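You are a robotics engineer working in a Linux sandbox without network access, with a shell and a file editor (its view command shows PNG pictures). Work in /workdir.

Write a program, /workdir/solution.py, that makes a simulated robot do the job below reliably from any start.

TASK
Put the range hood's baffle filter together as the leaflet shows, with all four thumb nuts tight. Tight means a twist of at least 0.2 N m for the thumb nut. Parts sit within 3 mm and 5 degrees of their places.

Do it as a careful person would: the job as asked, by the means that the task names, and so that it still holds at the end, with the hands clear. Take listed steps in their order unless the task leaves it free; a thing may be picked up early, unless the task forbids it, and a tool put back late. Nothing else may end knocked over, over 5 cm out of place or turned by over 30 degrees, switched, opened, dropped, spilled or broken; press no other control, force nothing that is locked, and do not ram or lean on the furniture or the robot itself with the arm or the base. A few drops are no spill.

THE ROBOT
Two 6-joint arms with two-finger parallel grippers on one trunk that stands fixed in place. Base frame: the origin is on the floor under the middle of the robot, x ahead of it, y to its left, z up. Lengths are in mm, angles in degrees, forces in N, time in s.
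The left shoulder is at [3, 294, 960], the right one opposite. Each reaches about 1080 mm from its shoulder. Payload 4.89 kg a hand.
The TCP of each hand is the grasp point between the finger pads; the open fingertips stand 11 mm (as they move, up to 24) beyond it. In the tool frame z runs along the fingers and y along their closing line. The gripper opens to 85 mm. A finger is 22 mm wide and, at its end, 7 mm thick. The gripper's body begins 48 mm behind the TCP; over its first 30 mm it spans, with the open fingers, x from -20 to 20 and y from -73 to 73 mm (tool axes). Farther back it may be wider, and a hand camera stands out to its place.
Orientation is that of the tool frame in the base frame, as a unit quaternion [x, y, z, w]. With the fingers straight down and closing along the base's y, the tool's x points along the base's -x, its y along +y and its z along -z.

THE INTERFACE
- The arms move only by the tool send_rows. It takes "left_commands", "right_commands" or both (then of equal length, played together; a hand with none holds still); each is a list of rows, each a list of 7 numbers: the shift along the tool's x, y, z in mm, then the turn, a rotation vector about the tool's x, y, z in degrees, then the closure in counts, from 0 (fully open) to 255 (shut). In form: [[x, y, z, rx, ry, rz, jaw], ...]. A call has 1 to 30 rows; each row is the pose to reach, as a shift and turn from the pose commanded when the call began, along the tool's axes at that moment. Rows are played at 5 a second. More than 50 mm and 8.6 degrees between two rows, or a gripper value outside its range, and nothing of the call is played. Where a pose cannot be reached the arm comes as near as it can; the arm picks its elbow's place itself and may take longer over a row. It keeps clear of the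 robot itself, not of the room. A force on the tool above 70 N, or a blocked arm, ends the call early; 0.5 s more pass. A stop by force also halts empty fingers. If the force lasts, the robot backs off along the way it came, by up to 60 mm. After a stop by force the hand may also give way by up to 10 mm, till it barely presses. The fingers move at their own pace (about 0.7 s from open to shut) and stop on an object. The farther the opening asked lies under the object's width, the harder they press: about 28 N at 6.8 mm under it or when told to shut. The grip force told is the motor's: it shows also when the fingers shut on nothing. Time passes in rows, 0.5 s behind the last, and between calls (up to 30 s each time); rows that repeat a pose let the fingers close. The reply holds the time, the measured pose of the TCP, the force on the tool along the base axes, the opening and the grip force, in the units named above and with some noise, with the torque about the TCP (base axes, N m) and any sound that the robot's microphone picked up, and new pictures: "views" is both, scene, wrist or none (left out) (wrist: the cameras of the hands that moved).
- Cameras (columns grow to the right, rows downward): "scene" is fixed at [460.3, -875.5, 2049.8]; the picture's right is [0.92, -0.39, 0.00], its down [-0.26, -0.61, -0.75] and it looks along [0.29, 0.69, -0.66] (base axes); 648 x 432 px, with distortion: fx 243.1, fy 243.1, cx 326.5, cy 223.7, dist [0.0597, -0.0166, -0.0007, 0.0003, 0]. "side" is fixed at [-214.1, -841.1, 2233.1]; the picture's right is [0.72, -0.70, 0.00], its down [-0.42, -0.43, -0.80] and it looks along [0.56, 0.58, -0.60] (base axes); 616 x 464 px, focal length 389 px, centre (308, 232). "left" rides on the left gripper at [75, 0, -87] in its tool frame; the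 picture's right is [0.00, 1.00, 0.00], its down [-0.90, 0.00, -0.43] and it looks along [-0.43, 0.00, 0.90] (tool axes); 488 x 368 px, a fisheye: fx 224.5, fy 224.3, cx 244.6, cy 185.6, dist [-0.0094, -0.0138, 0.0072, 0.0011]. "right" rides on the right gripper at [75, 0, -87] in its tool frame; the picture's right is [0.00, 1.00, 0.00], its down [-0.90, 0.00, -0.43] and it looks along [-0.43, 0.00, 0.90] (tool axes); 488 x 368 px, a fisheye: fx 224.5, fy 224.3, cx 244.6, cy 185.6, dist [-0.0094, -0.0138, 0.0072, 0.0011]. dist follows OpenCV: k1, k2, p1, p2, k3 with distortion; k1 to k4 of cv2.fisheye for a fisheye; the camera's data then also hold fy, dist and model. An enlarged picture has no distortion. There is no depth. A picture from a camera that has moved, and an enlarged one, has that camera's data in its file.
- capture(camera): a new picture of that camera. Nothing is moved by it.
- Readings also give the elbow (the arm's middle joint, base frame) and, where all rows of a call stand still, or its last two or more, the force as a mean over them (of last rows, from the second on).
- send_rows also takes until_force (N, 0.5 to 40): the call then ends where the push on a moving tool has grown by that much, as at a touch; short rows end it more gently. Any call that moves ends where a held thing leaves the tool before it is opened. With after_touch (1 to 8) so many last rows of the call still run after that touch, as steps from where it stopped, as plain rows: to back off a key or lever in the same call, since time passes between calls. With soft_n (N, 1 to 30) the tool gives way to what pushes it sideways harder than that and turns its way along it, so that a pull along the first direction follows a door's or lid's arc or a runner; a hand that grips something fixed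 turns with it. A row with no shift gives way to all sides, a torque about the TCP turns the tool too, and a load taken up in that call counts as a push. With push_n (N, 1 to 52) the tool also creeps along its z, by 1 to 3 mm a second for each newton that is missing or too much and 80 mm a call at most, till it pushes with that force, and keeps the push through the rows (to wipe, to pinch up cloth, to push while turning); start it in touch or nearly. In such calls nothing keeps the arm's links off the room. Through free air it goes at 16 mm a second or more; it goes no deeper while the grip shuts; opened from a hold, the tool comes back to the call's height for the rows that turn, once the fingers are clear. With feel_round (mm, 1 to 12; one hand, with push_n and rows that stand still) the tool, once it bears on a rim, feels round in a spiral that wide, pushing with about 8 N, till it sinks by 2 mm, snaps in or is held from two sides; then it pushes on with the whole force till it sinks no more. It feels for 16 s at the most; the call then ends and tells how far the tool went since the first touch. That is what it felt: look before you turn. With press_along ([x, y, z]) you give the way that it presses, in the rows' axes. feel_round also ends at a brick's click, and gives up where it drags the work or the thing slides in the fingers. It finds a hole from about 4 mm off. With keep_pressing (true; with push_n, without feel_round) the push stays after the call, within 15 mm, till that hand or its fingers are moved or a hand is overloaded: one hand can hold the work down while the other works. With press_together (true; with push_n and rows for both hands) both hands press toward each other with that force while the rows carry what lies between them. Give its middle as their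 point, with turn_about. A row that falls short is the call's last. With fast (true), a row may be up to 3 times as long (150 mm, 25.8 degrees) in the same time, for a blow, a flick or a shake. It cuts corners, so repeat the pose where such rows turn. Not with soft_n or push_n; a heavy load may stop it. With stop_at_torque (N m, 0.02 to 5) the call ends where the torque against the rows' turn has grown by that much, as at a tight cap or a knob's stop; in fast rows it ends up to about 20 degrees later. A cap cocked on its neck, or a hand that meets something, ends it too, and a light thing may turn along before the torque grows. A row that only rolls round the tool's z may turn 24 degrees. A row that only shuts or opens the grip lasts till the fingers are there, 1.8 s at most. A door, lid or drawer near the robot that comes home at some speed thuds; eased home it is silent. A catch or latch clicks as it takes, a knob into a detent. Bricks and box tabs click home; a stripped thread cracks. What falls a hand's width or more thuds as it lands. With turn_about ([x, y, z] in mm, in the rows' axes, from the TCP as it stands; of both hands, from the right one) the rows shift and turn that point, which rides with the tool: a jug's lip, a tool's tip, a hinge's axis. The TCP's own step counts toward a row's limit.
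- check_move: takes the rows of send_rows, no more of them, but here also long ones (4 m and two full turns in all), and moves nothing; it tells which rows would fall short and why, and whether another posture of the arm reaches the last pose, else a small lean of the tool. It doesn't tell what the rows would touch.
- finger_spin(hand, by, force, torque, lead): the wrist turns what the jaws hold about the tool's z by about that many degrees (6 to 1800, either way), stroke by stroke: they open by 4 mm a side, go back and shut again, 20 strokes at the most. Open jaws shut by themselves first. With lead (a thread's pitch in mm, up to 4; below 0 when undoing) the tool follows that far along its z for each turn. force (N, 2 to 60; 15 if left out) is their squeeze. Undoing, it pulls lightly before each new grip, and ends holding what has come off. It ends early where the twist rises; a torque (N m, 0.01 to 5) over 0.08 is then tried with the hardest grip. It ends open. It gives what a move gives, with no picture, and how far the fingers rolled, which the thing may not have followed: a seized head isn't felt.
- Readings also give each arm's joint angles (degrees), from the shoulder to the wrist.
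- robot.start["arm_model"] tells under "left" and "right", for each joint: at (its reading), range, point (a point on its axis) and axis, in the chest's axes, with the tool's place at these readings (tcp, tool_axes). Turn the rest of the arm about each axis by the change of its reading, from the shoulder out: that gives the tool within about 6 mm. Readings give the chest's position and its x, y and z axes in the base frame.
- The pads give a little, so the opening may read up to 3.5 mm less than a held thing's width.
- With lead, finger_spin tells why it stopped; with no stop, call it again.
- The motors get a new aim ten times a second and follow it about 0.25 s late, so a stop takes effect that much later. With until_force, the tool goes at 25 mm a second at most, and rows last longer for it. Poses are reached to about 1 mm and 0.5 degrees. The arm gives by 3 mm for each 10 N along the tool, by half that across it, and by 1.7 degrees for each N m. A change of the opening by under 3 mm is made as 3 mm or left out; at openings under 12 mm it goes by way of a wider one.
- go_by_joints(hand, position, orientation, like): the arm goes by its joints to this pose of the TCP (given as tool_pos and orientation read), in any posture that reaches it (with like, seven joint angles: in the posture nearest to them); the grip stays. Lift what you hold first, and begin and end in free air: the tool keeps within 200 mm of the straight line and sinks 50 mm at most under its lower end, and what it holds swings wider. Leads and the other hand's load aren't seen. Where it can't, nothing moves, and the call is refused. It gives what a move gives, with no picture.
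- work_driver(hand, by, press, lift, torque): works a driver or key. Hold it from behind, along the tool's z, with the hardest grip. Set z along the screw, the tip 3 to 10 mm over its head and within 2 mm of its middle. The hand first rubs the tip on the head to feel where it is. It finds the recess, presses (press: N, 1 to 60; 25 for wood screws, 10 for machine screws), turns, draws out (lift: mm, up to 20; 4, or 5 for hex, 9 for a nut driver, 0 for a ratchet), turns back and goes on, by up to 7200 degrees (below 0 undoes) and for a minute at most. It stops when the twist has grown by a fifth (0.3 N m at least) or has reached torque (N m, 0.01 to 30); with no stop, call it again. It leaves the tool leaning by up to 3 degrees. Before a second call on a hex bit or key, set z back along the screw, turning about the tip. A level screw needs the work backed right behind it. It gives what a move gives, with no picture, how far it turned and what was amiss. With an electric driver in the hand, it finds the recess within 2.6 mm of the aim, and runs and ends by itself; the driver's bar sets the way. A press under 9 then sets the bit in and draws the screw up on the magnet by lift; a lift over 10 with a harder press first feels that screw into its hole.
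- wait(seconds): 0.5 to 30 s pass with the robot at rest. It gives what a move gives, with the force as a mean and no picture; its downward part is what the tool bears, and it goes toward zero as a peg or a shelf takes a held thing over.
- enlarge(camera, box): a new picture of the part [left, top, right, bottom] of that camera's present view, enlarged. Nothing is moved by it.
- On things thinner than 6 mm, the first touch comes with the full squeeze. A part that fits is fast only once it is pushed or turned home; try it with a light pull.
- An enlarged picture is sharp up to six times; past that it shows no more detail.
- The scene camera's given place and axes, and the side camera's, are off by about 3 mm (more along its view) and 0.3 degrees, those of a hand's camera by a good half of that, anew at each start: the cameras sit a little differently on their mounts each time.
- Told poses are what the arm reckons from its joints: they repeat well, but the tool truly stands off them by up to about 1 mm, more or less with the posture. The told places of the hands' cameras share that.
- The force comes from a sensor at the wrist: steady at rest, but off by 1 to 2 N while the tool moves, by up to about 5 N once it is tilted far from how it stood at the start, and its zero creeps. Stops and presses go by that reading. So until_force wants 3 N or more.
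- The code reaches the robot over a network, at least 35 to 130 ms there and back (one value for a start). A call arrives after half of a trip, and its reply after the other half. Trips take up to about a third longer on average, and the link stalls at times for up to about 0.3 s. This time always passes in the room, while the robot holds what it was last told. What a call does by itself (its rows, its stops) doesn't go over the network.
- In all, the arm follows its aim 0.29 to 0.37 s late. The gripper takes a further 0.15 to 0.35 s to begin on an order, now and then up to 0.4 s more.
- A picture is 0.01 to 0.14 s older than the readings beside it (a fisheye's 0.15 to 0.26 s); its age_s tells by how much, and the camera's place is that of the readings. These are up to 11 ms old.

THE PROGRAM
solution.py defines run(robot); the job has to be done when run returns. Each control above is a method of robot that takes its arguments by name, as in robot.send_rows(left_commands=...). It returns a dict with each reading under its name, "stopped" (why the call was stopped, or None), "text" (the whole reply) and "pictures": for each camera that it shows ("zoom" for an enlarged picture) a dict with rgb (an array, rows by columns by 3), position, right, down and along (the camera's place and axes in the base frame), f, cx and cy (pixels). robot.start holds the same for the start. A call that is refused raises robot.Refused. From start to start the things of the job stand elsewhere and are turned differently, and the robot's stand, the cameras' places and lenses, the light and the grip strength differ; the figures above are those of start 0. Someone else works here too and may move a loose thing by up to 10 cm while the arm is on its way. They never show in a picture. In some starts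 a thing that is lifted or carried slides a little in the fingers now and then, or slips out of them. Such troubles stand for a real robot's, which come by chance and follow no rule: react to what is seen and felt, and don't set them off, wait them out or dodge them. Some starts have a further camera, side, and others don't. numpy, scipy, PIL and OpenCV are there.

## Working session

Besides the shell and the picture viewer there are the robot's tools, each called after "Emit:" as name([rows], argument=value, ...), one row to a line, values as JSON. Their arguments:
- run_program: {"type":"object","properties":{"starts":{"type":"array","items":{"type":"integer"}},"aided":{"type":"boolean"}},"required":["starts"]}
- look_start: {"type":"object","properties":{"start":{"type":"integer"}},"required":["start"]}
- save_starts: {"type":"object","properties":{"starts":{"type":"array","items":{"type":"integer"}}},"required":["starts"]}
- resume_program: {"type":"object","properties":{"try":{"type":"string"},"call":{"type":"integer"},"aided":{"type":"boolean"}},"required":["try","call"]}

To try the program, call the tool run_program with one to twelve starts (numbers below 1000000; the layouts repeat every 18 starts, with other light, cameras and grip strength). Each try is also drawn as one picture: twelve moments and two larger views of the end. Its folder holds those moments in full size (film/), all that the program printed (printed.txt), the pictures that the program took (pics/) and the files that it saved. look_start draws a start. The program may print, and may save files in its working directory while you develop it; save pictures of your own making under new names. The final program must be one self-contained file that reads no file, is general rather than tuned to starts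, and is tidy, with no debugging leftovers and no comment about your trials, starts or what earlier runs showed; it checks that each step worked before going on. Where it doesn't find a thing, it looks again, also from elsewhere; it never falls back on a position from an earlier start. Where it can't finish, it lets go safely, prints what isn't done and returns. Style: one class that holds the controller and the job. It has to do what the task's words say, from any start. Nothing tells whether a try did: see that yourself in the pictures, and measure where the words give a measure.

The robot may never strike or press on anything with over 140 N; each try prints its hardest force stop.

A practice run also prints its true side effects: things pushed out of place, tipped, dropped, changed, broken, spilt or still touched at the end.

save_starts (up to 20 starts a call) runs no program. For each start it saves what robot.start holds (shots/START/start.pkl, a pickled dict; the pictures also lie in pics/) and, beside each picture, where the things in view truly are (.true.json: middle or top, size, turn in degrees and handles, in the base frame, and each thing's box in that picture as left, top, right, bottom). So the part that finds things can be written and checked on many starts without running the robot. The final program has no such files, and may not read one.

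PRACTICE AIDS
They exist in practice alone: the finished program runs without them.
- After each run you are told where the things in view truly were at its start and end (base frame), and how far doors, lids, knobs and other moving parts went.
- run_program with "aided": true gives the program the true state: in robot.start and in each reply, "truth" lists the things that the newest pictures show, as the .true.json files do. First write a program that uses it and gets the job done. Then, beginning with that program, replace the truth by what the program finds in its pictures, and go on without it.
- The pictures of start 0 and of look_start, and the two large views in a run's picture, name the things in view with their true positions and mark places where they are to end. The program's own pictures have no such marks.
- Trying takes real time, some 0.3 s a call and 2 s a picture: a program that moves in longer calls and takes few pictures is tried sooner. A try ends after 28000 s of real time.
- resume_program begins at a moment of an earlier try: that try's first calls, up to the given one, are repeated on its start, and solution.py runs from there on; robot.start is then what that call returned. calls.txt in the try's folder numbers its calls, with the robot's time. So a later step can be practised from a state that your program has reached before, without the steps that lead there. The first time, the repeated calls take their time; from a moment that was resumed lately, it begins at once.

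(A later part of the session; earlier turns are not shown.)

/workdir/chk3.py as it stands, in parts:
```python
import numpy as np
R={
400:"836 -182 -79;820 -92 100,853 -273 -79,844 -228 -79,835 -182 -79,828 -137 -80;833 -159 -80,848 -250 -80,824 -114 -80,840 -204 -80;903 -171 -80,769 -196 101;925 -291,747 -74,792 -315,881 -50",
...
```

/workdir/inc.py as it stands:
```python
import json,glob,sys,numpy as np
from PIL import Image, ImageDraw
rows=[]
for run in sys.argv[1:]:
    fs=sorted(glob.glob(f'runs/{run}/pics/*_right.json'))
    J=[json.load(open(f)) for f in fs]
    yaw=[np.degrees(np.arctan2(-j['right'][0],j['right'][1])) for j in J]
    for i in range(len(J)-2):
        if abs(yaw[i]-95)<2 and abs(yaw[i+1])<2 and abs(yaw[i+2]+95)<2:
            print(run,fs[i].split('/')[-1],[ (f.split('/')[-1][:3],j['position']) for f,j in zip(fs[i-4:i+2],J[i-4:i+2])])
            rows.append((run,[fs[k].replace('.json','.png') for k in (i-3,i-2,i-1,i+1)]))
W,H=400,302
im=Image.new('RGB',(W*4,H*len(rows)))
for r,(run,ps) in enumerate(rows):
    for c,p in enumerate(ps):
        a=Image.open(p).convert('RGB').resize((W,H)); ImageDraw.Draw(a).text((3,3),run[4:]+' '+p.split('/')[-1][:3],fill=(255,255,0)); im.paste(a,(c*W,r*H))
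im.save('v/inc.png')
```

Emit:
run_program(starts=[412,413,414,415,416,417,52015,61034,70053,79070,88088,97103])

```text
start 412: the program ran to its end; ended at 1398 s after 529 calls; force stops 0; side effects: none; picture: runs/044_start412/film.png
truly, at the start (base frame, mm): filter frame middle [820.0, -194.0, 763.0], turned -99.0 degrees; grease trough middle [686.0, -7.0, 747.0], turned -93.0 degrees; grease trough middle [719.0, 54.0, 747.0], turned -91.0 degrees; grease trough middle [782.0, 169.0, 747.0], turned 54.0 degrees; grease trough middle [895.0, -6.0, 747.0], turned -88.0 degrees; grease trough middle [901.0, 71.0, 747.0], turned -90.0 degrees; baffle cover middle [700.0, -394.0, 747.0], turned -94.0 degrees; baffle cover middle [762.0, -498.0, 747.0], turned -93.0 degrees; baffle cover middle [962.0, -384.0, 747.0], turned -93.0 degrees; baffle cover middle [682.0, -588.0, 747.0], turned 86.0 degrees; clamp bar middle [628.0, -200.0, 744.0], turned -93.0 degrees; clamp bar middle [685.0, -191.0, 744.0], turned -92.0 degrees; thumb nut middle [946.0, -596.0, 748.0], turned -95.0 degrees; thumb nut middle [996.0, -444.0, 748.0], turned 105.0 degrees; thumb nut middle [895.0, -526.0, 748.0], turned -41.0 degrees; thumb nut middle [655.0, -479.0, 748.0], turned -175.0 degrees
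truly, at the end (base frame, mm): filter frame middle [810.0, -194.0, 763.0], turned -99.0 degrees; grease trough middle [797.0, -284.0, 752.0], turned -99.0 degrees; grease trough middle [803.0, -239.0, 752.0], turned -99.0 degrees; grease trough middle [825.0, -102.0, 752.0], turned 81.0 degrees; grease trough middle [810.0, -193.0, 752.0], turned -99.0 degrees; grease trough middle [817.0, -148.0, 752.0], turned -99.0 degrees; baffle cover middle [821.0, -125.0, 759.0], turned -99.0 degrees; baffle cover middle [807.0, -216.0, 759.0], turned -99.0 degrees; baffle cover middle [814.0, -170.0, 759.0], turned -99.0 degrees; baffle cover middle [800.0, -261.0, 759.0], turned 81.0 degrees; clamp bar middle [878.0, -203.0, 771.0], turned -99.0 degrees; clamp bar middle [742.0, -184.0, 771.0], turned -99.0 degrees; thumb nut middle [762.0, -62.0, 783.0], turned -33.0 degrees; thumb nut middle [858.0, -325.0, 783.0], turned 42.0 degrees; thumb nut middle [724.0, -304.0, 783.0], turned -70.0 degrees; thumb nut middle [896.0, -83.0, 783.0], turned 157.0 degrees
A thumb nut is on its seat, tightened to 0.42 N m.
A thumb nut is on its seat, tightened to 0.42 N m.
A thumb nut is on its seat, tightened to 0.42 N m.
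A nut is not where it should be; looking for it.
A thumb nut is on its seat, tightened to 0.42 N m.
The filter is put together, and all four nuts are tight.

start 413: the program ran to its end; ended at 1435 s after 511 calls; force stops 0; side effects: none; picture: runs/044_start413/film.png
truly, at the start (base frame, mm): filter frame middle [825.0, -193.0, 763.0], turned -88.0 degrees; grease trough middle [715.0, -14.0, 747.0], turned -89.0 degrees; grease trough middle [714.0, 63.0, 747.0], turned -91.0 degrees; grease trough middle [741.0, 170.0, 747.0], turned 124.0 degrees; grease trough middle [904.0, 17.0, 747.0], turned -95.0 degrees; grease trough middle [929.0, 116.0, 747.0], turned 76.0 degrees; baffle cover middle [618.0, -264.0, 747.0], turned 173.0 degrees; baffle cover middle [684.0, -466.0, 747.0], turned 14.0 degrees; baffle cover middle [861.0, -412.0, 747.0], turned 76.0 degrees; baffle cover middle [996.0, -520.0, 747.0], turned 118.0 degrees; clamp bar middle [602.0, -26.0, 744.0], turned 93.0 degrees; clamp bar middle [679.0, -186.0, 744.0], turned -87.0 degrees; thumb nut middle [705.0, -587.0, 748.0], turned -82.0 degrees; thumb nut middle [790.0, -587.0, 748.0], turned 115.0 degrees; thumb nut middle [773.0, -508.0, 748.0], turned -3.0 degrees; thumb nut middle [881.0, -484.0, 748.0], turned -56.0 degrees
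truly, at the end (base frame, mm): filter frame middle [821.0, -193.0, 763.0], turned -88.0 degrees; grease trough middle [824.0, -285.0, 752.0], turned -88.0 degrees; grease trough middle [822.0, -239.0, 752.0], turned -88.0 degrees; grease trough middle [821.0, -194.0, 752.0], turned 92.0 degrees; grease trough middle [819.0, -148.0, 752.0], turned -88.0 degrees; grease trough middle [818.0, -102.0, 752.0], turned 92.0 degrees; baffle cover middle [821.0, -216.0, 759.0], turned 92.0 degrees; baffle cover middle [820.0, -170.0, 759.0], turned 92.0 degrees; baffle cover middle [819.0, -125.0, 759.0], turned 92.0 degrees; baffle cover middle [823.0, -262.0, 759.0], turned 92.0 degrees; clamp bar middle [889.0, -190.0, 771.0], turned 92.0 degrees; clamp bar middle [753.0, -195.0, 771.0], turned -88.0 degrees; thumb nut middle [893.0, -314.0, 783.0], turned -116.0 degrees; thumb nut middle [749.0, -73.0, 783.0], turned 83.0 degrees; thumb nut middle [757.0, -318.0, 783.0], turned -36.0 degrees; thumb nut middle [885.0, -69.0, 783.0], turned -90.0 degrees
A trough is not where it should be; looking for it.
A thumb nut is on its seat, tightened to 0.42 N m.
A thumb nut is on its seat, tightened to 0.42 N m.
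A thumb nut is on its seat, tightened to 0.42 N m.
A thumb nut is on its seat, tightened to 0.42 N m.
The filter is put together, and all four nuts are tight.

start 414: the program ran to its end; ended at 1384 s after 512 calls; force stops 0; side effects: none; picture: runs/044_start414/film.png
truly, at the start (base frame, mm): filter frame middle [856.0, -182.0, 763.0], turned 95.0 degrees; grease trough middle [698.0, -3.0, 747.0], turned -93.0 degrees; grease trough middle [710.0, 62.0, 747.0], turned -92.0 degrees; grease trough middle [720.0, 152.0, 747.0], turned -116.0 degrees; grease trough middle [883.0, 4.0, 747.0], turned -82.0 degrees; grease trough middle [858.0, 134.0, 747.0], turned 165.0 degrees; baffle cover middle [738.0, -364.0, 747.0], turned -91.0 degrees; baffle cover middle [694.0, -428.0, 747.0], turned -85.0 degrees; baffle cover middle [785.0, -562.0, 747.0], turned -81.0 degrees; baffle cover middle [887.0, -428.0, 747.0], turned -95.0 degrees; clamp bar middle [622.0, -185.0, 744.0], turned -89.0 degrees; clamp bar middle [701.0, -177.0, 744.0], turned -83.0 degrees; thumb nut middle [710.0, -487.0, 748.0], turned 149.0 degrees; thumb nut middle [645.0, -546.0, 748.0], turned -91.0 degrees; thumb nut middle [956.0, -596.0, 748.0], turned 23.0 degrees; thumb nut middle [949.0, -513.0, 748.0], turned -76.0 degrees
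truly, at the end (base frame, mm): filter frame middle [839.0, -185.0, 763.0], turned 101.0 degrees; grease trough middle [856.0, -275.0, 752.0], turned -79.0 degrees; grease trough middle [847.0, -231.0, 752.0], turned -79.0 degrees; grease trough middle [830.0, -139.0, 752.0], turned -79.0 degrees; grease trough middle [838.0, -185.0, 752.0], turned -79.0 degrees; grease trough middle [822.0, -95.0, 752.0], turned 101.0 degrees; baffle cover middle [843.0, -207.0, 759.0], turned -79.0 degrees; baffle cover middle [835.0, -161.0, 759.0], turned -79.0 degrees; baffle cover middle [852.0, -252.0, 759.0], turned -79.0 degrees; baffle cover middle [826.0, -116.0, 759.0], turned -79.0 degrees; clamp bar middle [906.0, -172.0, 771.0], turned -79.0 degrees; clamp bar middle [771.0, -199.0, 771.0], turned -79.0 degrees; thumb nut middle [882.0, -52.0, 783.0], turned 126.0 degrees; thumb nut middle [749.0, -77.0, 783.0], turned -114.0 degrees; thumb nut middle [928.0, -292.0, 783.0], turned 17.0 degrees; thumb nut middle [795.0, -318.0, 783.0], turned -96.0 degrees
A thumb nut is on its seat, tightened to 0.42 N m.
A thumb nut is on its seat, tightened to 0.42 N m.
A thumb nut is on its seat, tightened to 0.42 N m.
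A thumb nut is on its seat, tightened to 0.42 N m.
The filter is put together, and all four nuts are tight.

start 415: the program ran to its end; ended at 1373 s after 518 calls; force stops 0; side effects: none; picture: runs/044_start415/film.png
truly, at the start (base frame, mm): filter frame middle [812.0, -199.0, 763.0], turned -91.0 degrees; grease trough middle [735.0, 6.0, 747.0], turned -91.0 degrees; grease trough middle [714.0, 101.0, 747.0], turned -101.0 degrees; grease trough middle [677.0, 180.0, 747.0], turned -84.0 degrees; grease trough middle [906.0, 176.0, 747.0], turned -75.0 degrees; grease trough middle [905.0, 82.0, 747.0], turned -95.0 degrees; baffle cover middle [694.0, -386.0, 747.0], turned -88.0 degrees; baffle cover middle [753.0, -477.0, 747.0], turned -115.0 degrees; baffle cover middle [908.0, -382.0, 747.0], turned -82.0 degrees; baffle cover middle [919.0, -593.0, 747.0], turned 91.0 degrees; clamp bar middle [606.0, -98.0, 744.0], turned 88.0 degrees; clamp bar middle [693.0, -183.0, 744.0], turned -90.0 degrees; thumb nut middle [713.0, -560.0, 748.0], turned -18.0 degrees; thumb nut middle [649.0, -296.0, 748.0], turned -14.0 degrees; thumb nut middle [1047.0, -470.0, 748.0], turned 70.0 degrees; thumb nut middle [641.0, -575.0, 748.0], turned -21.0 degrees
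truly, at the end (base frame, mm): filter frame middle [810.0, -199.0, 763.0], turned -91.0 degrees; grease trough middle [809.0, -291.0, 752.0], turned -91.0 degrees; grease trough middle [810.0, -244.0, 752.0], turned -91.0 degrees; grease trough middle [810.0, -199.0, 752.0], turned -91.0 degrees; grease trough middle [812.0, -107.0, 752.0], turned -91.0 degrees; grease trough middle [812.0, -154.0, 752.0], turned -91.0 degrees; baffle cover middle [810.0, -176.0, 759.0], turned -91.0 degrees; baffle cover middle [810.0, -221.0, 759.0], turned -91.0 degrees; baffle cover middle [812.0, -131.0, 759.0], turned -91.0 degrees; baffle cover middle [809.0, -269.0, 759.0], turned 89.0 degrees; clamp bar middle [878.0, -200.0, 771.0], turned 89.0 degrees; clamp bar middle [742.0, -197.0, 771.0], turned -91.0 degrees; thumb nut middle [740.0, -320.0, 783.0], turned -53.0 degrees; thumb nut middle [881.0, -78.0, 783.0], turned -51.0 degrees; thumb nut middle [876.0, -323.0, 783.0], turned 33.0 degrees; thumb nut middle [745.0, -75.0, 783.0], turned -56.0 degrees
A thumb nut is on its seat, tightened to 0.42 N m.
A thumb nut is on its seat, tightened to 0.42 N m.
A thumb nut is on its seat, tightened to 0.42 N m.
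A thumb nut is on its seat, tightened to 0.42 N m.
The filter is put together, and all four nuts are tight.

start 416: the program ran to its end; ended at 1390 s after 523 calls; force stops 0; side effects: none; picture: runs/044_start416/film.png
truly, at the start (base frame, mm): filter frame middle [886.0, -241.0, 763.0], turned -95.0 degrees; grease trough middle [773.0, -61.0, 747.0], turned -88.0 degrees; grease trough middle [750.0, 41.0, 747.0], turned -107.0 degrees; grease trough middle [858.0, 139.0, 747.0], turned 90.0 degrees; grease trough middle [941.0, -25.0, 747.0], turned -92.0 degrees; grease trough middle [1008.0, 59.0, 747.0], turned 91.0 degrees; baffle cover middle [760.0, -425.0, 747.0], turned -91.0 degrees; baffle cover middle [743.0, -508.0, 747.0], turned -88.0 degrees; baffle cover middle [962.0, -423.0, 747.0], turned -89.0 degrees; baffle cover middle [885.0, -564.0, 747.0], turned -172.0 degrees; clamp bar middle [699.0, -251.0, 744.0], turned -96.0 degrees; clamp bar middle [747.0, -247.0, 744.0], turned -90.0 degrees; thumb nut middle [997.0, -628.0, 748.0], turned 80.0 degrees; thumb nut middle [706.0, -619.0, 748.0], turned -163.0 degrees; thumb nut middle [717.0, -570.0, 748.0], turned -101.0 degrees; thumb nut middle [810.0, -566.0, 748.0], turned -171.0 degrees
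truly, at the end (base frame, mm): filter frame middle [854.0, -245.0, 763.0], turned -84.0 degrees; grease trough middle [859.0, -291.0, 752.0], turned -84.0 degrees; grease trough middle [864.0, -336.0, 752.0], turned -83.0 degrees; grease trough middle [849.0, -199.0, 752.0], turned 96.0 degrees; grease trough middle [853.0, -245.0, 752.0], turned -84.0 degrees; grease trough middle [844.0, -153.0, 752.0], turned 96.0 degrees; baffle cover middle [847.0, -176.0, 759.0], turned -84.0 degrees; baffle cover middle [856.0, -268.0, 759.0], turned -84.0 degrees; baffle cover middle [852.0, -221.0, 759.0], turned -84.0 degrees; baffle cover middle [860.0, -313.0, 759.0], turned -84.0 degrees; clamp bar middle [922.0, -238.0, 771.0], turned -84.0 degrees; clamp bar middle [785.0, -253.0, 771.0], turned -84.0 degrees; thumb nut middle [935.0, -359.0, 783.0], turned 36.0 degrees; thumb nut middle [773.0, -131.0, 783.0], turned 169.0 degrees; thumb nut middle [799.0, -374.0, 783.0], turned -129.0 degrees; thumb nut middle [908.0, -116.0, 783.0], turned 162.0 degrees
A thumb nut is on its seat, tightened to 0.42 N m.
A thumb nut is on its seat, tightened to 0.42 N m.
A thumb nut is on its seat, tightened to 0.42 N m.
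A thumb nut is on its seat, tightened to 0.42 N m.
The filter is put together, and all four nuts are tight.

start 417: the program ran to its end; ended at 1369 s after 507 calls; force stops 0; side effects: none; picture: runs/044_start417/film.png
truly, at the start (base frame, mm): filter frame middle [822.0, -151.0, 763.0], turned -89.0 degrees; grease trough middle [716.0, 29.0, 747.0], turned -83.0 degrees; grease trough middle [716.0, 99.0, 747.0], turned -86.0 degrees; grease trough middle [695.0, 192.0, 747.0], turned -63.0 degrees; grease trough middle [889.0, 44.0, 747.0], turned -96.0 degrees; grease trough middle [924.0, 143.0, 747.0], turned -71.0 degrees; baffle cover middle [690.0, -334.0, 747.0], turned -86.0 degrees; baffle cover middle [700.0, -428.0, 747.0], turned -88.0 degrees; baffle cover middle [875.0, -325.0, 747.0], turned -88.0 degrees; baffle cover middle [896.0, -413.0, 747.0], turned -85.0 degrees; clamp bar middle [633.0, -152.0, 744.0], turned -100.0 degrees; clamp bar middle [708.0, -148.0, 744.0], turned -91.0 degrees; thumb nut middle [639.0, -545.0, 748.0], turned 107.0 degrees; thumb nut middle [929.0, -515.0, 748.0], turned -147.0 degrees; thumb nut middle [822.0, -511.0, 748.0], turned -131.0 degrees; thumb nut middle [717.0, -507.0, 748.0], turned 8.0 degrees
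truly, at the end (base frame, mm): filter frame middle [811.0, -154.0, 763.0], turned -87.0 degrees; grease trough middle [817.0, -245.0, 752.0], turned -86.0 degrees; grease trough middle [814.0, -200.0, 752.0], turned -87.0 degrees; grease trough middle [811.0, -154.0, 752.0], turned -87.0 degrees; grease trough middle [808.0, -108.0, 752.0], turned -87.0 degrees; grease trough middle [806.0, -61.0, 752.0], turned -87.0 degrees; baffle cover middle [808.0, -84.0, 759.0], turned -87.0 degrees; baffle cover middle [816.0, -222.0, 759.0], turned -87.0 degrees; baffle cover middle [810.0, -130.0, 759.0], turned -87.0 degrees; baffle cover middle [812.0, -176.0, 759.0], turned -87.0 degrees; clamp bar middle [742.0, -158.0, 771.0], turned -87.0 degrees; clamp bar middle [879.0, -149.0, 771.0], turned -87.0 degrees; thumb nut middle [886.0, -272.0, 783.0], turned 73.0 degrees; thumb nut middle [736.0, -35.0, 783.0], turned -127.0 degrees; thumb nut middle [750.0, -280.0, 783.0], turned -145.0 degrees; thumb nut middle [872.0, -27.0, 783.0], turned -24.0 degrees
A thumb nut is on its seat, tightened to 0.42 N m.
A thumb nut is on its seat, tightened to 0.42 N m.
A thumb nut is on its seat, tightened to 0.42 N m.
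A thumb nut is on its seat, tightened to 0.42 N m.
The filter is put together, and all four nuts are tight.

start 52015: the program ran to its end; ended at 1439 s after 515 calls; force stops 0; side effects: none; picture: runs/044_start52015/film.png
truly, at the start (base frame, mm): filter frame middle [858.0, -179.0, 763.0], turned -94.0 degrees; grease trough middle [710.0, -5.0, 747.0], turned -89.0 degrees; grease trough middle [889.0, 32.0, 747.0], turned 69.0 degrees; grease trough middle [700.0, 199.0, 747.0], turned -80.0 degrees; grease trough middle [916.0, 189.0, 747.0], turned -106.0 degrees; grease trough middle [737.0, 116.0, 747.0], turned 89.0 degrees; baffle cover middle [692.0, -375.0, 747.0], turned -86.0 degrees; baffle cover middle [695.0, -522.0, 747.0], turned -4.0 degrees; baffle cover middle [861.0, -372.0, 747.0], turned -85.0 degrees; baffle cover middle [901.0, -443.0, 747.0], turned -93.0 degrees; clamp bar middle [635.0, -178.0, 744.0], turned -85.0 degrees; clamp bar middle [692.0, -202.0, 744.0], turned -86.0 degrees; thumb nut middle [637.0, -506.0, 748.0], turned -177.0 degrees; thumb nut middle [883.0, -518.0, 748.0], turned -149.0 degrees; thumb nut middle [817.0, -562.0, 748.0], turned -127.0 degrees; thumb nut middle [944.0, -594.0, 748.0], turned -114.0 degrees
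truly, at the end (base frame, mm): filter frame middle [824.0, -186.0, 763.0], turned -86.0 degrees; grease trough middle [831.0, -277.0, 752.0], turned -86.0 degrees; grease trough middle [824.0, -186.0, 752.0], turned 94.0 degrees; grease trough middle [822.0, -140.0, 752.0], turned -86.0 degrees; grease trough middle [819.0, -93.0, 752.0], turned -86.0 degrees; grease trough middle [828.0, -232.0, 752.0], turned 94.0 degrees; baffle cover middle [827.0, -208.0, 759.0], turned -86.0 degrees; baffle cover middle [830.0, -254.0, 759.0], turned 94.0 degrees; baffle cover middle [821.0, -116.0, 759.0], turned -87.0 degrees; baffle cover middle [824.0, -162.0, 759.0], turned -86.0 degrees; clamp bar middle [893.0, -181.0, 771.0], turned -86.0 degrees; clamp bar middle [756.0, -191.0, 771.0], turned -86.0 degrees; thumb nut middle [764.0, -312.0, 783.0], turned 153.0 degrees; thumb nut middle [885.0, -59.0, 783.0], turned -179.0 degrees; thumb nut middle [749.0, -68.0, 783.0], turned -156.0 degrees; thumb nut middle [900.0, -304.0, 783.0], turned -143.0 degrees
A thumb nut is on its seat, tightened to 0.42 N m.
A thumb nut is on its seat, tightened to 0.42 N m.
A thumb nut is on its seat, tightened to 0.42 N m.
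A thumb nut is on its seat, tightened to 0.42 N m.
The filter is put together, and all four nuts are tight.

start 61034: the program ran to its end; ended at 1424 s after 518 calls; force stops 0; side effects: none; picture: runs/044_start61034/film.png
truly, at the start (base frame, mm): filter frame middle [840.0, -190.0, 763.0], turned -80.0 degrees; grease trough middle [685.0, -1.0, 747.0], turned -95.0 degrees; grease trough middle [678.0, 66.0, 747.0], turned -92.0 degrees; grease trough middle [685.0, 191.0, 747.0], turned -86.0 degrees; grease trough middle [934.0, 148.0, 747.0], turned -70.0 degrees; grease trough middle [878.0, -1.0, 747.0], turned -93.0 degrees; baffle cover middle [689.0, -379.0, 747.0], turned -92.0 degrees; baffle cover middle [709.0, -486.0, 747.0], turned 137.0 degrees; baffle cover middle [897.0, -376.0, 747.0], turned -91.0 degrees; baffle cover middle [961.0, -456.0, 747.0], turned -67.0 degrees; clamp bar middle [649.0, -187.0, 744.0], turned -95.0 degrees; clamp bar middle [701.0, -176.0, 744.0], turned -88.0 degrees; thumb nut middle [848.0, -580.0, 748.0], turned 87.0 degrees; thumb nut middle [827.0, -497.0, 748.0], turned -53.0 degrees; thumb nut middle [746.0, -591.0, 748.0], turned 10.0 degrees; thumb nut middle [902.0, -564.0, 748.0], turned -143.0 degrees
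truly, at the end (base frame, mm): filter frame middle [838.0, -192.0, 763.0], turned -80.0 degrees; grease trough middle [854.0, -283.0, 752.0], turned -80.0 degrees; grease trough middle [846.0, -237.0, 752.0], turned -80.0 degrees; grease trough middle [830.0, -148.0, 752.0], turned -80.0 degrees; grease trough middle [821.0, -102.0, 752.0], turned -80.0 degrees; grease trough middle [837.0, -192.0, 752.0], turned -80.0 degrees; baffle cover middle [833.0, -169.0, 759.0], turned -80.0 degrees; baffle cover middle [849.0, -260.0, 759.0], turned 100.0 degrees; baffle cover middle [826.0, -125.0, 759.0], turned -79.0 degrees; baffle cover middle [841.0, -214.0, 759.0], turned -80.0 degrees; clamp bar middle [905.0, -180.0, 771.0], turned -80.0 degrees; clamp bar middle [772.0, -204.0, 771.0], turned 100.0 degrees; thumb nut middle [749.0, -84.0, 783.0], turned 78.0 degrees; thumb nut middle [882.0, -60.0, 783.0], turned -76.0 degrees; thumb nut middle [793.0, -325.0, 783.0], turned -14.0 degrees; thumb nut middle [927.0, -301.0, 783.0], turned -105.0 degrees
A thumb nut is on its seat, tightened to 0.42 N m.
A thumb nut is on its seat, tightened to 0.42 N m.
A thumb nut is on its seat, tightened to 0.42 N m.
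A thumb nut is on its seat, tightened to 0.42 N m.
The filter is put together, and all four nuts are tight.

start 70053: the program ran to its end; ended at 1495 s after 547 calls; force stops 0; side effects: none; picture: runs/044_start70053/film.png
truly, at the start (base frame, mm): filter frame middle [820.0, -181.0, 763.0], turned -92.0 degrees; grease trough middle [684.0, -8.0, 747.0], turned -89.0 degrees; grease trough middle [719.0, 150.0, 747.0], turned -162.0 degrees; grease trough middle [935.0, 168.0, 747.0], turned 98.0 degrees; grease trough middle [890.0, -5.0, 747.0], turned -88.0 degrees; grease trough middle [954.0, 62.0, 747.0], turned -100.0 degrees; baffle cover middle [720.0, -385.0, 747.0], turned -92.0 degrees; baffle cover middle [679.0, -446.0, 747.0], turned -94.0 degrees; baffle cover middle [671.0, -521.0, 747.0], turned -76.0 degrees; baffle cover middle [856.0, -485.0, 747.0], turned -85.0 degrees; clamp bar middle [632.0, -198.0, 744.0], turned -86.0 degrees; clamp bar middle [694.0, -203.0, 744.0], turned -90.0 degrees; thumb nut middle [758.0, -594.0, 748.0], turned -135.0 degrees; thumb nut middle [937.0, -543.0, 748.0], turned -178.0 degrees; thumb nut middle [693.0, -593.0, 748.0], turned 83.0 degrees; thumb nut middle [921.0, -403.0, 748.0], turned 122.0 degrees
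truly, at the end (base frame, mm): filter frame middle [817.0, -181.0, 763.0], turned -92.0 degrees; grease trough middle [815.0, -227.0, 752.0], turned -92.0 degrees; grease trough middle [816.0, -180.0, 752.0], turned -92.0 degrees; grease trough middle [820.0, -89.0, 752.0], turned 88.0 degrees; grease trough middle [813.0, -273.0, 752.0], turned -92.0 degrees; grease trough middle [818.0, -135.0, 752.0], turned -92.0 degrees; baffle cover middle [814.0, -249.0, 759.0], turned -92.0 degrees; baffle cover middle [816.0, -203.0, 759.0], turned -92.0 degrees; baffle cover middle [818.0, -158.0, 759.0], turned -92.0 degrees; baffle cover middle [819.0, -111.0, 759.0], turned -92.0 degrees; clamp bar middle [884.0, -183.0, 771.0], turned -92.0 degrees; clamp bar middle [748.0, -177.0, 771.0], turned -92.0 degrees; thumb nut middle [753.0, -56.0, 783.0], turned -148.0 degrees; thumb nut middle [744.0, -300.0, 783.0], turned 146.0 degrees; thumb nut middle [880.0, -306.0, 783.0], turned 61.0 degrees; thumb nut middle [889.0, -61.0, 783.0], turned 87.0 degrees
A cover is not where it should be; looking for it.
A thumb nut is on its seat, tightened to 0.42 N m.
A thumb nut is on its seat, tightened to 0.42 N m.
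A nut is not where it should be; looking for it.
A thumb nut is on its seat, tightened to 0.42 N m.
A thumb nut is on its seat, tightened to 0.42 N m.
The filter is put together, and all four nuts are tight.

start 79070: the program ran to its end; ended at 1391 s after 520 calls; force stops 0; side effects: none; picture: runs/044_start79070/film.png
truly, at the start (base frame, mm): filter frame middle [840.0, -190.0, 763.0], turned -80.0 degrees; grease trough middle [685.0, -1.0, 747.0], turned -95.0 degrees; grease trough middle [678.0, 66.0, 747.0], turned -92.0 degrees; grease trough middle [685.0, 191.0, 747.0], turned -86.0 degrees; grease trough middle [934.0, 148.0, 747.0], turned -70.0 degrees; grease trough middle [878.0, 0.0, 747.0], turned -93.0 degrees; baffle cover middle [689.0, -379.0, 747.0], turned -92.0 degrees; baffle cover middle [709.0, -485.0, 747.0], turned 137.0 degrees; baffle cover middle [897.0, -376.0, 747.0], turned -91.0 degrees; baffle cover middle [961.0, -455.0, 747.0], turned -67.0 degrees; clamp bar middle [649.0, -186.0, 744.0], turned -95.0 degrees; clamp bar middle [701.0, -175.0, 744.0], turned -88.0 degrees; thumb nut middle [848.0, -579.0, 748.0], turned 87.0 degrees; thumb nut middle [827.0, -497.0, 748.0], turned -53.0 degrees; thumb nut middle [746.0, -590.0, 748.0], turned 10.0 degrees; thumb nut middle [902.0, -564.0, 748.0], turned -143.0 degrees
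truly, at the end (base frame, mm): filter frame middle [838.0, -191.0, 763.0], turned -80.0 degrees; grease trough middle [854.0, -282.0, 752.0], turned -80.0 degrees; grease trough middle [846.0, -237.0, 752.0], turned -80.0 degrees; grease trough middle [830.0, -146.0, 752.0], turned -80.0 degrees; grease trough middle [822.0, -101.0, 752.0], turned -80.0 degrees; grease trough middle [837.0, -192.0, 752.0], turned -80.0 degrees; baffle cover middle [834.0, -168.0, 759.0], turned -80.0 degrees; baffle cover middle [849.0, -259.0, 759.0], turned 100.0 degrees; baffle cover middle [825.0, -123.0, 759.0], turned -80.0 degrees; baffle cover middle [841.0, -213.0, 759.0], turned -80.0 degrees; clamp bar middle [904.0, -179.0, 771.0], turned -80.0 degrees; clamp bar middle [771.0, -203.0, 771.0], turned -80.0 degrees; thumb nut middle [749.0, -83.0, 783.0], turned 109.0 degrees; thumb nut middle [883.0, -59.0, 783.0], turned -76.0 degrees; thumb nut middle [792.0, -324.0, 783.0], turned -14.0 degrees; thumb nut middle [926.0, -300.0, 783.0], turned -106.0 degrees
A thumb nut is on its seat, tightened to 0.36 N m.
A thumb nut is on its seat, tightened to 0.36 N m.
A thumb nut is on its seat, tightened to 0.36 N m.
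A thumb nut is on its seat, tightened to 0.36 N m.
The filter is put together, and all four nuts are tight.

start 88088: the program ran to its end; ended at 1337 s after 506 calls; force stops 0; side effects: none; picture: runs/044_start88088/film.png
truly, at the start (base frame, mm): filter frame middle [840.0, -190.0, 763.0], turned -80.0 degrees; grease trough middle [685.0, -1.0, 747.0], turned -95.0 degrees; grease trough middle [678.0, 66.0, 747.0], turned -92.0 degrees; grease trough middle [685.0, 191.0, 747.0], turned -86.0 degrees; grease trough middle [934.0, 148.0, 747.0], turned -70.0 degrees; grease trough middle [878.0, -1.0, 747.0], turned -93.0 degrees; baffle cover middle [689.0, -379.0, 747.0], turned -92.0 degrees; baffle cover middle [709.0, -486.0, 747.0], turned 137.0 degrees; baffle cover middle [897.0, -376.0, 747.0], turned -91.0 degrees; baffle cover middle [961.0, -456.0, 747.0], turned -67.0 degrees; clamp bar middle [649.0, -187.0, 744.0], turned -95.0 degrees; clamp bar middle [701.0, -176.0, 744.0], turned -88.0 degrees; thumb nut middle [848.0, -580.0, 748.0], turned 87.0 degrees; thumb nut middle [827.0, -497.0, 748.0], turned -53.0 degrees; thumb nut middle [746.0, -591.0, 748.0], turned 10.0 degrees; thumb nut middle [902.0, -564.0, 748.0], turned -143.0 degrees
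truly, at the end (base frame, mm): filter frame middle [833.0, -191.0, 763.0], turned -80.0 degrees; grease trough middle [849.0, -282.0, 752.0], turned -80.0 degrees; grease trough middle [841.0, -236.0, 752.0], turned -80.0 degrees; grease trough middle [824.0, -147.0, 752.0], turned -80.0 degrees; grease trough middle [817.0, -100.0, 752.0], turned -80.0 degrees; grease trough middle [833.0, -191.0, 752.0], turned -80.0 degrees; baffle cover middle [828.0, -168.0, 759.0], turned -80.0 degrees; baffle cover middle [845.0, -259.0, 759.0], turned 100.0 degrees; baffle cover middle [822.0, -123.0, 759.0], turned -80.0 degrees; baffle cover middle [836.0, -214.0, 759.0], turned -80.0 degrees; clamp bar middle [900.0, -179.0, 771.0], turned -80.0 degrees; clamp bar middle [766.0, -203.0, 771.0], turned -80.0 degrees; thumb nut middle [921.0, -300.0, 783.0], turned 62.0 degrees; thumb nut middle [879.0, -59.0, 783.0], turned -78.0 degrees; thumb nut middle [787.0, -324.0, 783.0], turned -13.0 degrees; thumb nut middle [745.0, -82.0, 783.0], turned -167.0 degrees
A thumb nut is on its seat, tightened to 0.42 N m.
A thumb nut is on its seat, tightened to 0.42 N m.
A thumb nut is on its seat, tightened to 0.42 N m.
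A thumb nut is on its seat, tightened to 0.42 N m.
The filter is put together, and all four nuts are tight.

start 97103: the program ran to its end; ended at 1615 s after 564 calls; force stops 0; side effects: none; picture: runs/044_start97103/film.png
truly, at the start (base frame, mm): filter frame middle [804.0, -193.0, 763.0], turned -85.0 degrees; grease trough middle [696.0, -4.0, 747.0], turned -88.0 degrees; grease trough middle [740.0, 89.0, 747.0], turned -96.0 degrees; grease trough middle [742.0, 182.0, 747.0], turned -104.0 degrees; grease trough middle [893.0, -7.0, 747.0], turned -93.0 degrees; grease trough middle [979.0, 127.0, 747.0], turned 106.0 degrees; baffle cover middle [710.0, -375.0, 747.0], turned -91.0 degrees; baffle cover middle [759.0, -486.0, 747.0], turned -84.0 degrees; baffle cover middle [898.0, -382.0, 747.0], turned -97.0 degrees; baffle cover middle [950.0, -507.0, 747.0], turned 85.0 degrees; clamp bar middle [654.0, -194.0, 744.0], turned -92.0 degrees; clamp bar middle [601.0, -232.0, 744.0], turned -93.0 degrees; thumb nut middle [634.0, -434.0, 748.0], turned -112.0 degrees; thumb nut middle [853.0, -586.0, 748.0], turned -25.0 degrees; thumb nut middle [729.0, -564.0, 748.0], turned 75.0 degrees; thumb nut middle [1069.0, -565.0, 748.0], turned 76.0 degrees
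truly, at the end (base frame, mm): filter frame middle [801.0, -194.0, 763.0], turned -85.0 degrees; grease trough middle [810.0, -286.0, 752.0], turned -85.0 degrees; grease trough middle [801.0, -194.0, 752.0], turned -85.0 degrees; grease trough middle [797.0, -148.0, 752.0], turned -85.0 degrees; grease trough middle [805.0, -240.0, 752.0], turned -85.0 degrees; grease trough middle [793.0, -102.0, 752.0], turned 95.0 degrees; baffle cover middle [795.0, -125.0, 759.0], turned -85.0 degrees; baffle cover middle [803.0, -216.0, 759.0], turned -85.0 degrees; baffle cover middle [798.0, -171.0, 759.0], turned -85.0 degrees; baffle cover middle [806.0, -262.0, 759.0], turned 95.0 degrees; clamp bar middle [733.0, -200.0, 771.0], turned -85.0 degrees; clamp bar middle [869.0, -187.0, 771.0], turned 95.0 degrees; thumb nut middle [859.0, -66.0, 783.0], turned -155.0 degrees; thumb nut middle [723.0, -77.0, 783.0], turned -54.0 degrees; thumb nut middle [744.0, -321.0, 783.0], turned 45.0 degrees; thumb nut middle [879.0, -310.0, 783.0], turned 47.0 degrees
A trough is not where it should be; looking for it.
A trough is not where it should be; looking for it.
A trough is not where it should be; looking for it.
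A thumb nut is on its seat, tightened to 0.42 N m.
A thumb nut is on its seat, tightened to 0.42 N m.
A thumb nut is on its seat, tightened to 0.42 N m.
A thumb nut is on its seat, tightened to 0.42 N m.
The filter is put together, and all four nuts are tight.
```

```bash
cd /workdir && md5sum solution.py && python3 - <<'EOF'
import re
s=open('chk3.py').read()
R='''R={
412:"810 -194 -99;797 -284 -99,803 -239 -99,825 -102 81,810 -193 -99,817 -148 -99;821 -125 -99,807 -216 -99,814 -170 -99,800 -261 81;878 -203 -99,742 -184 -99;762 -62,858 -325,724 -304,896 -83",
413:"821 -193 -88;824 -285 -88,822 -239 -88,821 -194 92,819 -148 -88,818 -102 92;821 -216 92,820 -170 92,819 -125 92,823 -262 92;889 -190 92,753 -195 -88;893 -314,749 -73,757 -318,885 -69",
414:"839 -185 101;856 -275 -79,847 -231 -79,830 -139 -79,838 -185 -79,822 -95 101;843 -207 -79,835 -161 -79,852 -252 -79,826 -116 -79;906 -172 -79,771 -199 -79;882 -52,749 -77,928 -292,795 -318",
415:"810 -199 -91;809 -291 -91,810 -244 -91,810 -199 -91,812 -107 -91,812 -154 -91;810 -176 -91,810 -221 -91,812 -131 -91,809 -269 89;878 -200 89,742 -197 -91;740 -320,881 -78,876 -323,745 -75",
416:"854 -245 -84;859 -291 -84,864 -336 -83,849 -199 96,853 -245 -84,844 -153 96;847 -176 -84,856 -268 -84,852 -221 -84,860 -313 -84;922 -238 -84,785 -253 -84;935 -359,773 -131,799 -374,908 -116",
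417:"811 -154 -87;817 -245 -86,814 -200 -87,811 -154 -87,808 -108 -87,806 -61 -87;808 -84 -87,816 -222 -87,810 -130 -87,812 -176 -87;742 -158 -87,879 -149 -87;886 -272,736 -35,750 -280,872 -27",
52015:"824 -186 -86;831 -277 -86,824 -186 94,822 -140 -86,819 -93 -86,828 -232 94;827 -208 -86,830 -254 94,821 -116 -87,824 -162 -86;893 -181 -86,756 -191 -86;764 -312,885 -59,749 -68,900 -304",
61034:"838 -192 -80;854 -283 -80,846 -237 -80,830 -148 -80,821 -102 -80,837 -192 -80;833 -169 -80,849 -260 100,826 -125 -79,841 -214 -80;905 -180 -80,772 -204 100;749 -84,882 -60,793 -325,927 -301",
70053:"817 -181 -92;815 -227 -92,816 -180 -92,820 -89 88,813 -273 -92,818 -135 -92;814 -249 -92,816 -203 -92,818 -158 -92,819 -111 -92;884 -183 -92,748 -177 -92;753 -56,744 -300,880 -306,889 -61",
79070:"838 -191 -80;854 -282 -80,846 -237 -80,830 -146 -80,822 -101 -80,837 -192 -80;834 -168 -80,849 -259 100,825 -123 -80,841 -213 -80;904 -179 -80,771 -203 -80;749 -83,883 -59,792 -324,926 -300",
88088:"833 -191 -80;849 -282 -80,841 -236 -80,824 -147 -80,817 -100 -80,833 -191 -80;828 -168 -80,845 -259 100,822 -123 -80,836 -214 -80;900 -179 -80,766 -203 -80;921 -300,879 -59,787 -324,745 -82",
97103:"801 -194 -85;810 -286 -85,801 -194 -85,797 -148 -85,805 -240 -85,793 -102 95;795 -125 -85,803 -216 -85,798 -171 -85,806 -262 95;733 -200 -85,869 -187 95;859 -66,723 -77,744 -321,879 -310"}
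'''
exec('import numpy as np\n'+R+s[s.index('S=[['):])
EOF
python3 inc.py 044_start97103 && cp v/inc.png v/inc_a.png; python3 inc.py 044_start412 044_start413 044_start70053
```

```text
d6d33c0141d6ca500b9f68a2b2fc6198  solution.py
412 seats filled [5, 4, 2, 4] worst mm (trough, cover, bar, nut) [1.6, 1.4, 1.8, 1.1] worst deg 0.0
413 seats filled [5, 4, 2, 4] worst mm (trough, cover, bar, nut) [1.0, 1.0, 0.6, 1.3] worst deg 0.0
414 seats filled [5, 4, 2, 4] worst mm (trough, cover, bar, nut) [1.1, 1.5, 1.6, 1.4] worst deg 0.0
415 seats filled [5, 4, 2, 4] worst mm (trough, cover, bar, nut) [1.6, 1.3, 0.8, 1.2] worst deg 0.0
416 seats filled [5, 4, 2, 4] worst mm (trough, cover, bar, nut) [1.0, 1.4, 1.6, 1.3] worst deg 1.0
417 seats filled [5, 4, 2, 4] worst mm (trough, cover, bar, nut) [1.5, 1.7, 1.4, 1.4] worst deg 1.0
52015 seats filled [5, 4, 2, 4] worst mm (trough, cover, bar, nut) [1.9, 2.2, 1.2, 1.8] worst deg 1.0
61034 seats filled [5, 4, 2, 4] worst mm (trough, cover, bar, nut) [1.3, 1.2, 1.0, 1.9] worst deg 1.0
70053 seats filled [5, 4, 2, 4] worst mm (trough, cover, bar, nut) [1.4, 1.1, 1.9, 1.7] worst deg 0.0
79070 seats filled [5, 4, 2, 4] worst mm (trough, cover, bar, nut) [1.4, 1.2, 1.0, 1.5] worst deg 0.0
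88088 seats filled [5, 4, 2, 4] worst mm (trough, cover, bar, nut) [1.6, 1.1, 0.2, 1.0] worst deg 0.0
97103 seats filled [5, 4, 2, 4] worst mm (trough, cover, bar, nut) [1.0, 1.3, 1.1, 1.5] worst deg 0.0
044_start97103 067_right.json [('058', [663.9, 97.8, 950.0]), ('061', [664.2, 96.6, 876.8]), ('064', [664.3, 96.3, 855.2]), ('065', [664.0, 96.0, 912.7]), ('067', [747.7, -7.3, 996.5]), ('069', [644.1, 88.0, 996.2])]
044_start97103 087_right.json [('078', [788.8, -4.5, 950.8]), ('081', [794.9, -2.4, 876.6]), ('083', [795.8, -2.7, 855.3]), ('084', [793.9, -3.6, 913.9]), ('087', [873.4, -115.7, 996.4]), ('088', [781.0, -16.3, 996.3])]
044_start97103 126_right.json [('118', [625.6, 10.0, 951.5]), ('120', [625.7, 10.1, 876.7]), ('123', [625.6, 10.1, 855.5]), ('124', [625.5, 10.8, 918.9]), ('126', [708.9, -92.9, 996.4]), ('127', [605.9, 2.6, 996.0])]
044_start412 525_right.json [('518', [936.2, -509.4, 951.5]), ('520', [936.6, -510.5, 875.5]), ('522', [936.2, -509.7, 853.9]), ('523', [937.6, -509.4, 918.1]), ('525', [959.2, -531.3, 997.0]), ('527', [860.9, -437.4, 996.2])]
044_start413 067_right.json [('058', [638.9, 65.6, 949.7]), ('061', [639.0, 65.0, 876.1]), ('063', [638.8, 64.8, 854.8]), ('064', [637.8, 64.7, 909.5]), ('067', [721.5, -30.9, 996.0]), ('068', [619.3, 63.2, 996.0])]
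044_start70053 211_right.json [('203', [643.8, -382.3, 949.6]), ('206', [645.5, -382.4, 876.8]), ('208', [644.7, -382.5, 854.5]), ('209', [645.3, -382.3, 919.5]), ('211', [728.5, -479.2, 996.5]), ('212', [625.4, -385.2, 996.8])]
044_start70053 486_right.json [('479', [739.5, -668.7, 949.8]), ('481', [739.8, -667.2, 875.1]), ('483', [739.1, -666.7, 853.4]), ('484', [738.9, -666.7, 916.8]), ('486', [766.4, -689.1, 996.4]), ('487', [662.7, -594.3, 996.3])]
```

View /workdir/v/inc_a.png

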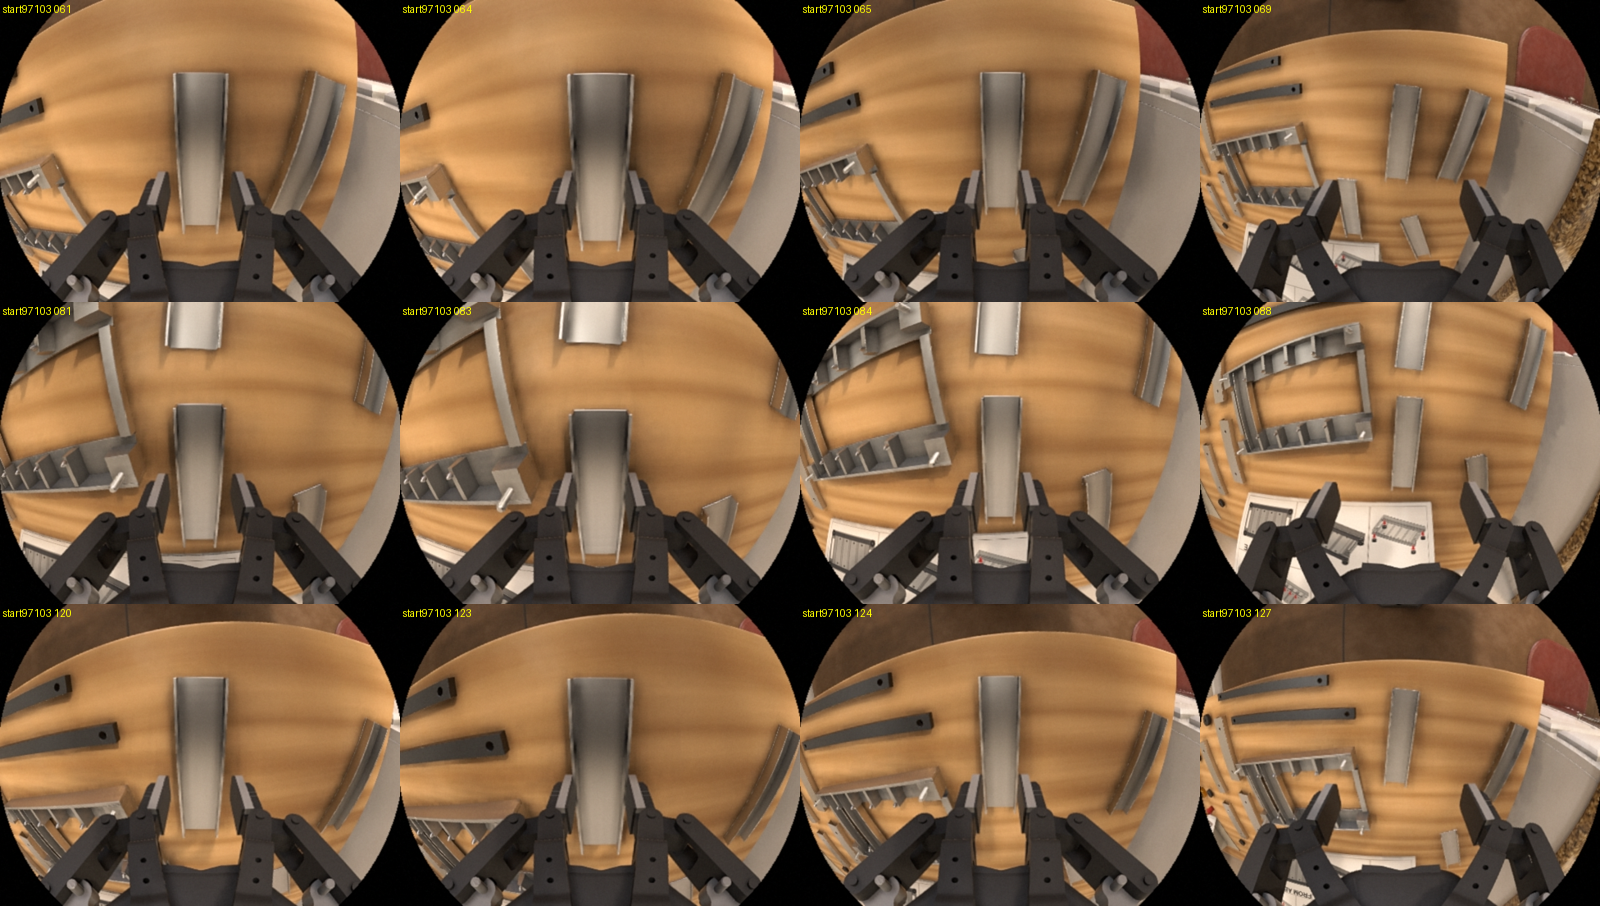

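View /workdir/v/inc.png

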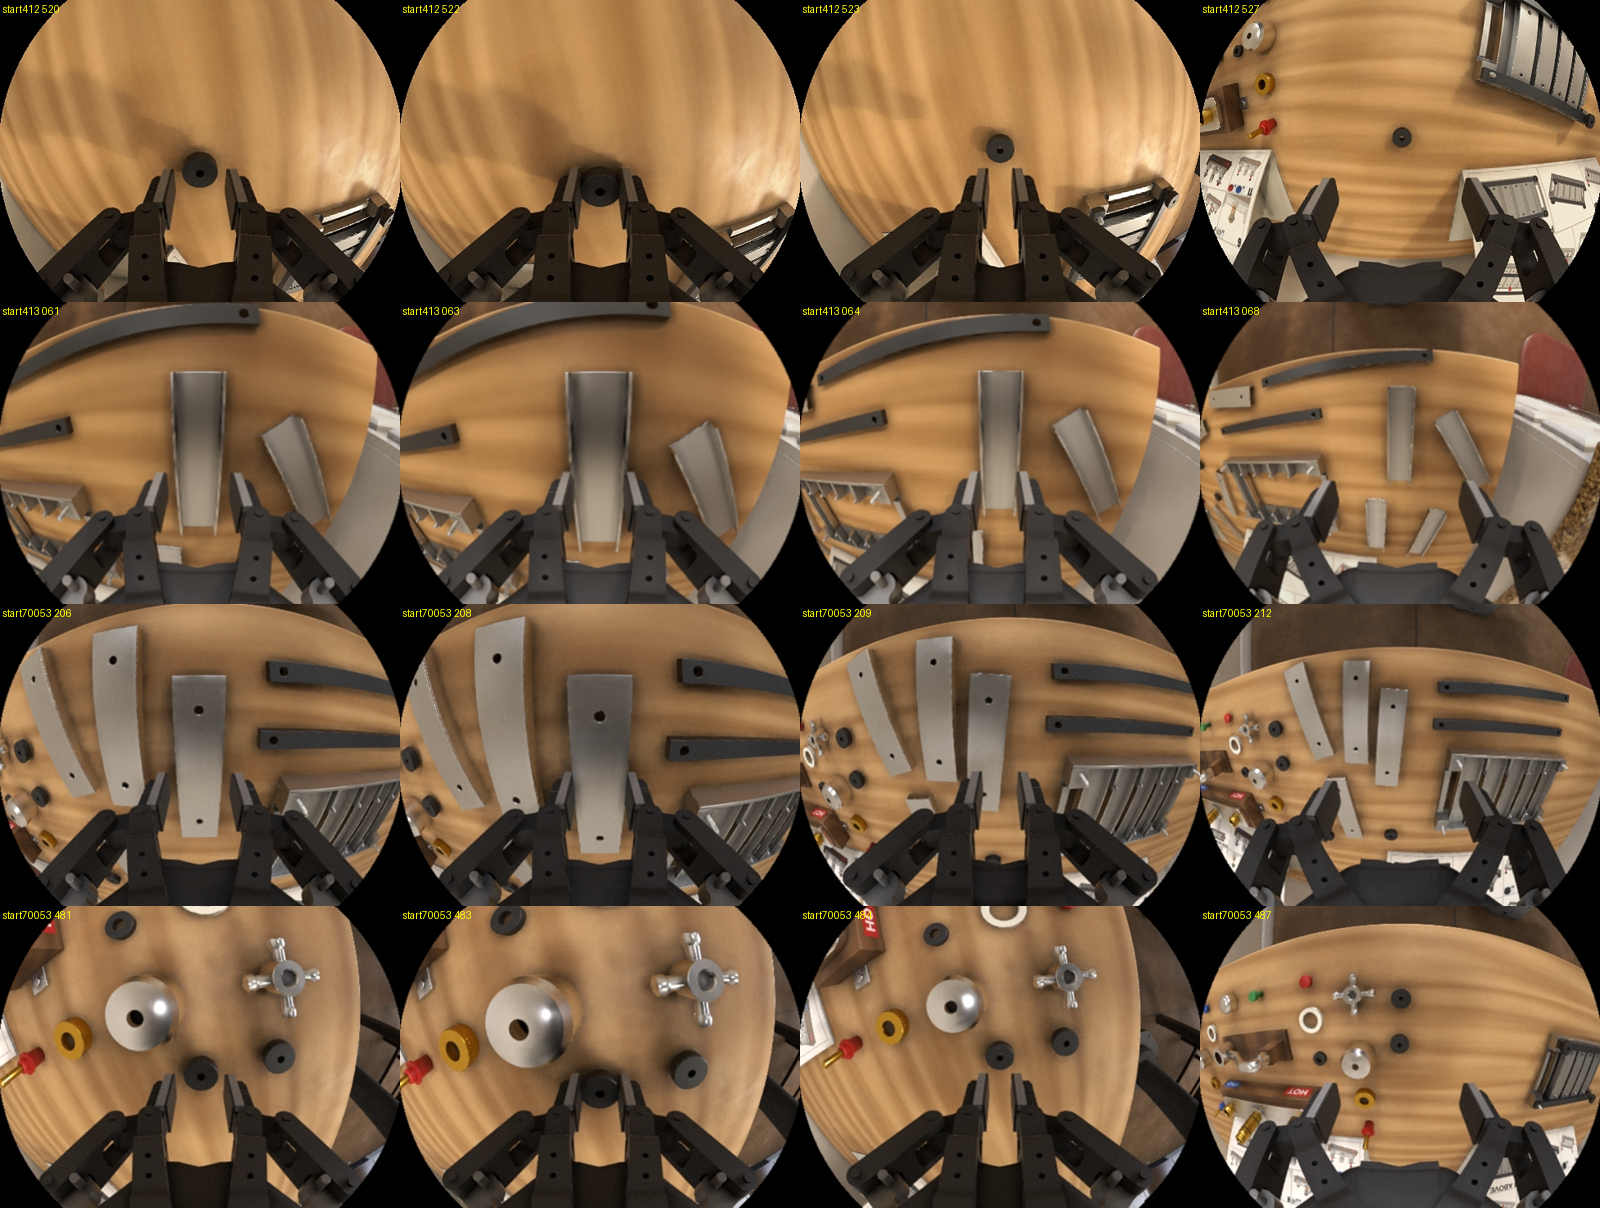

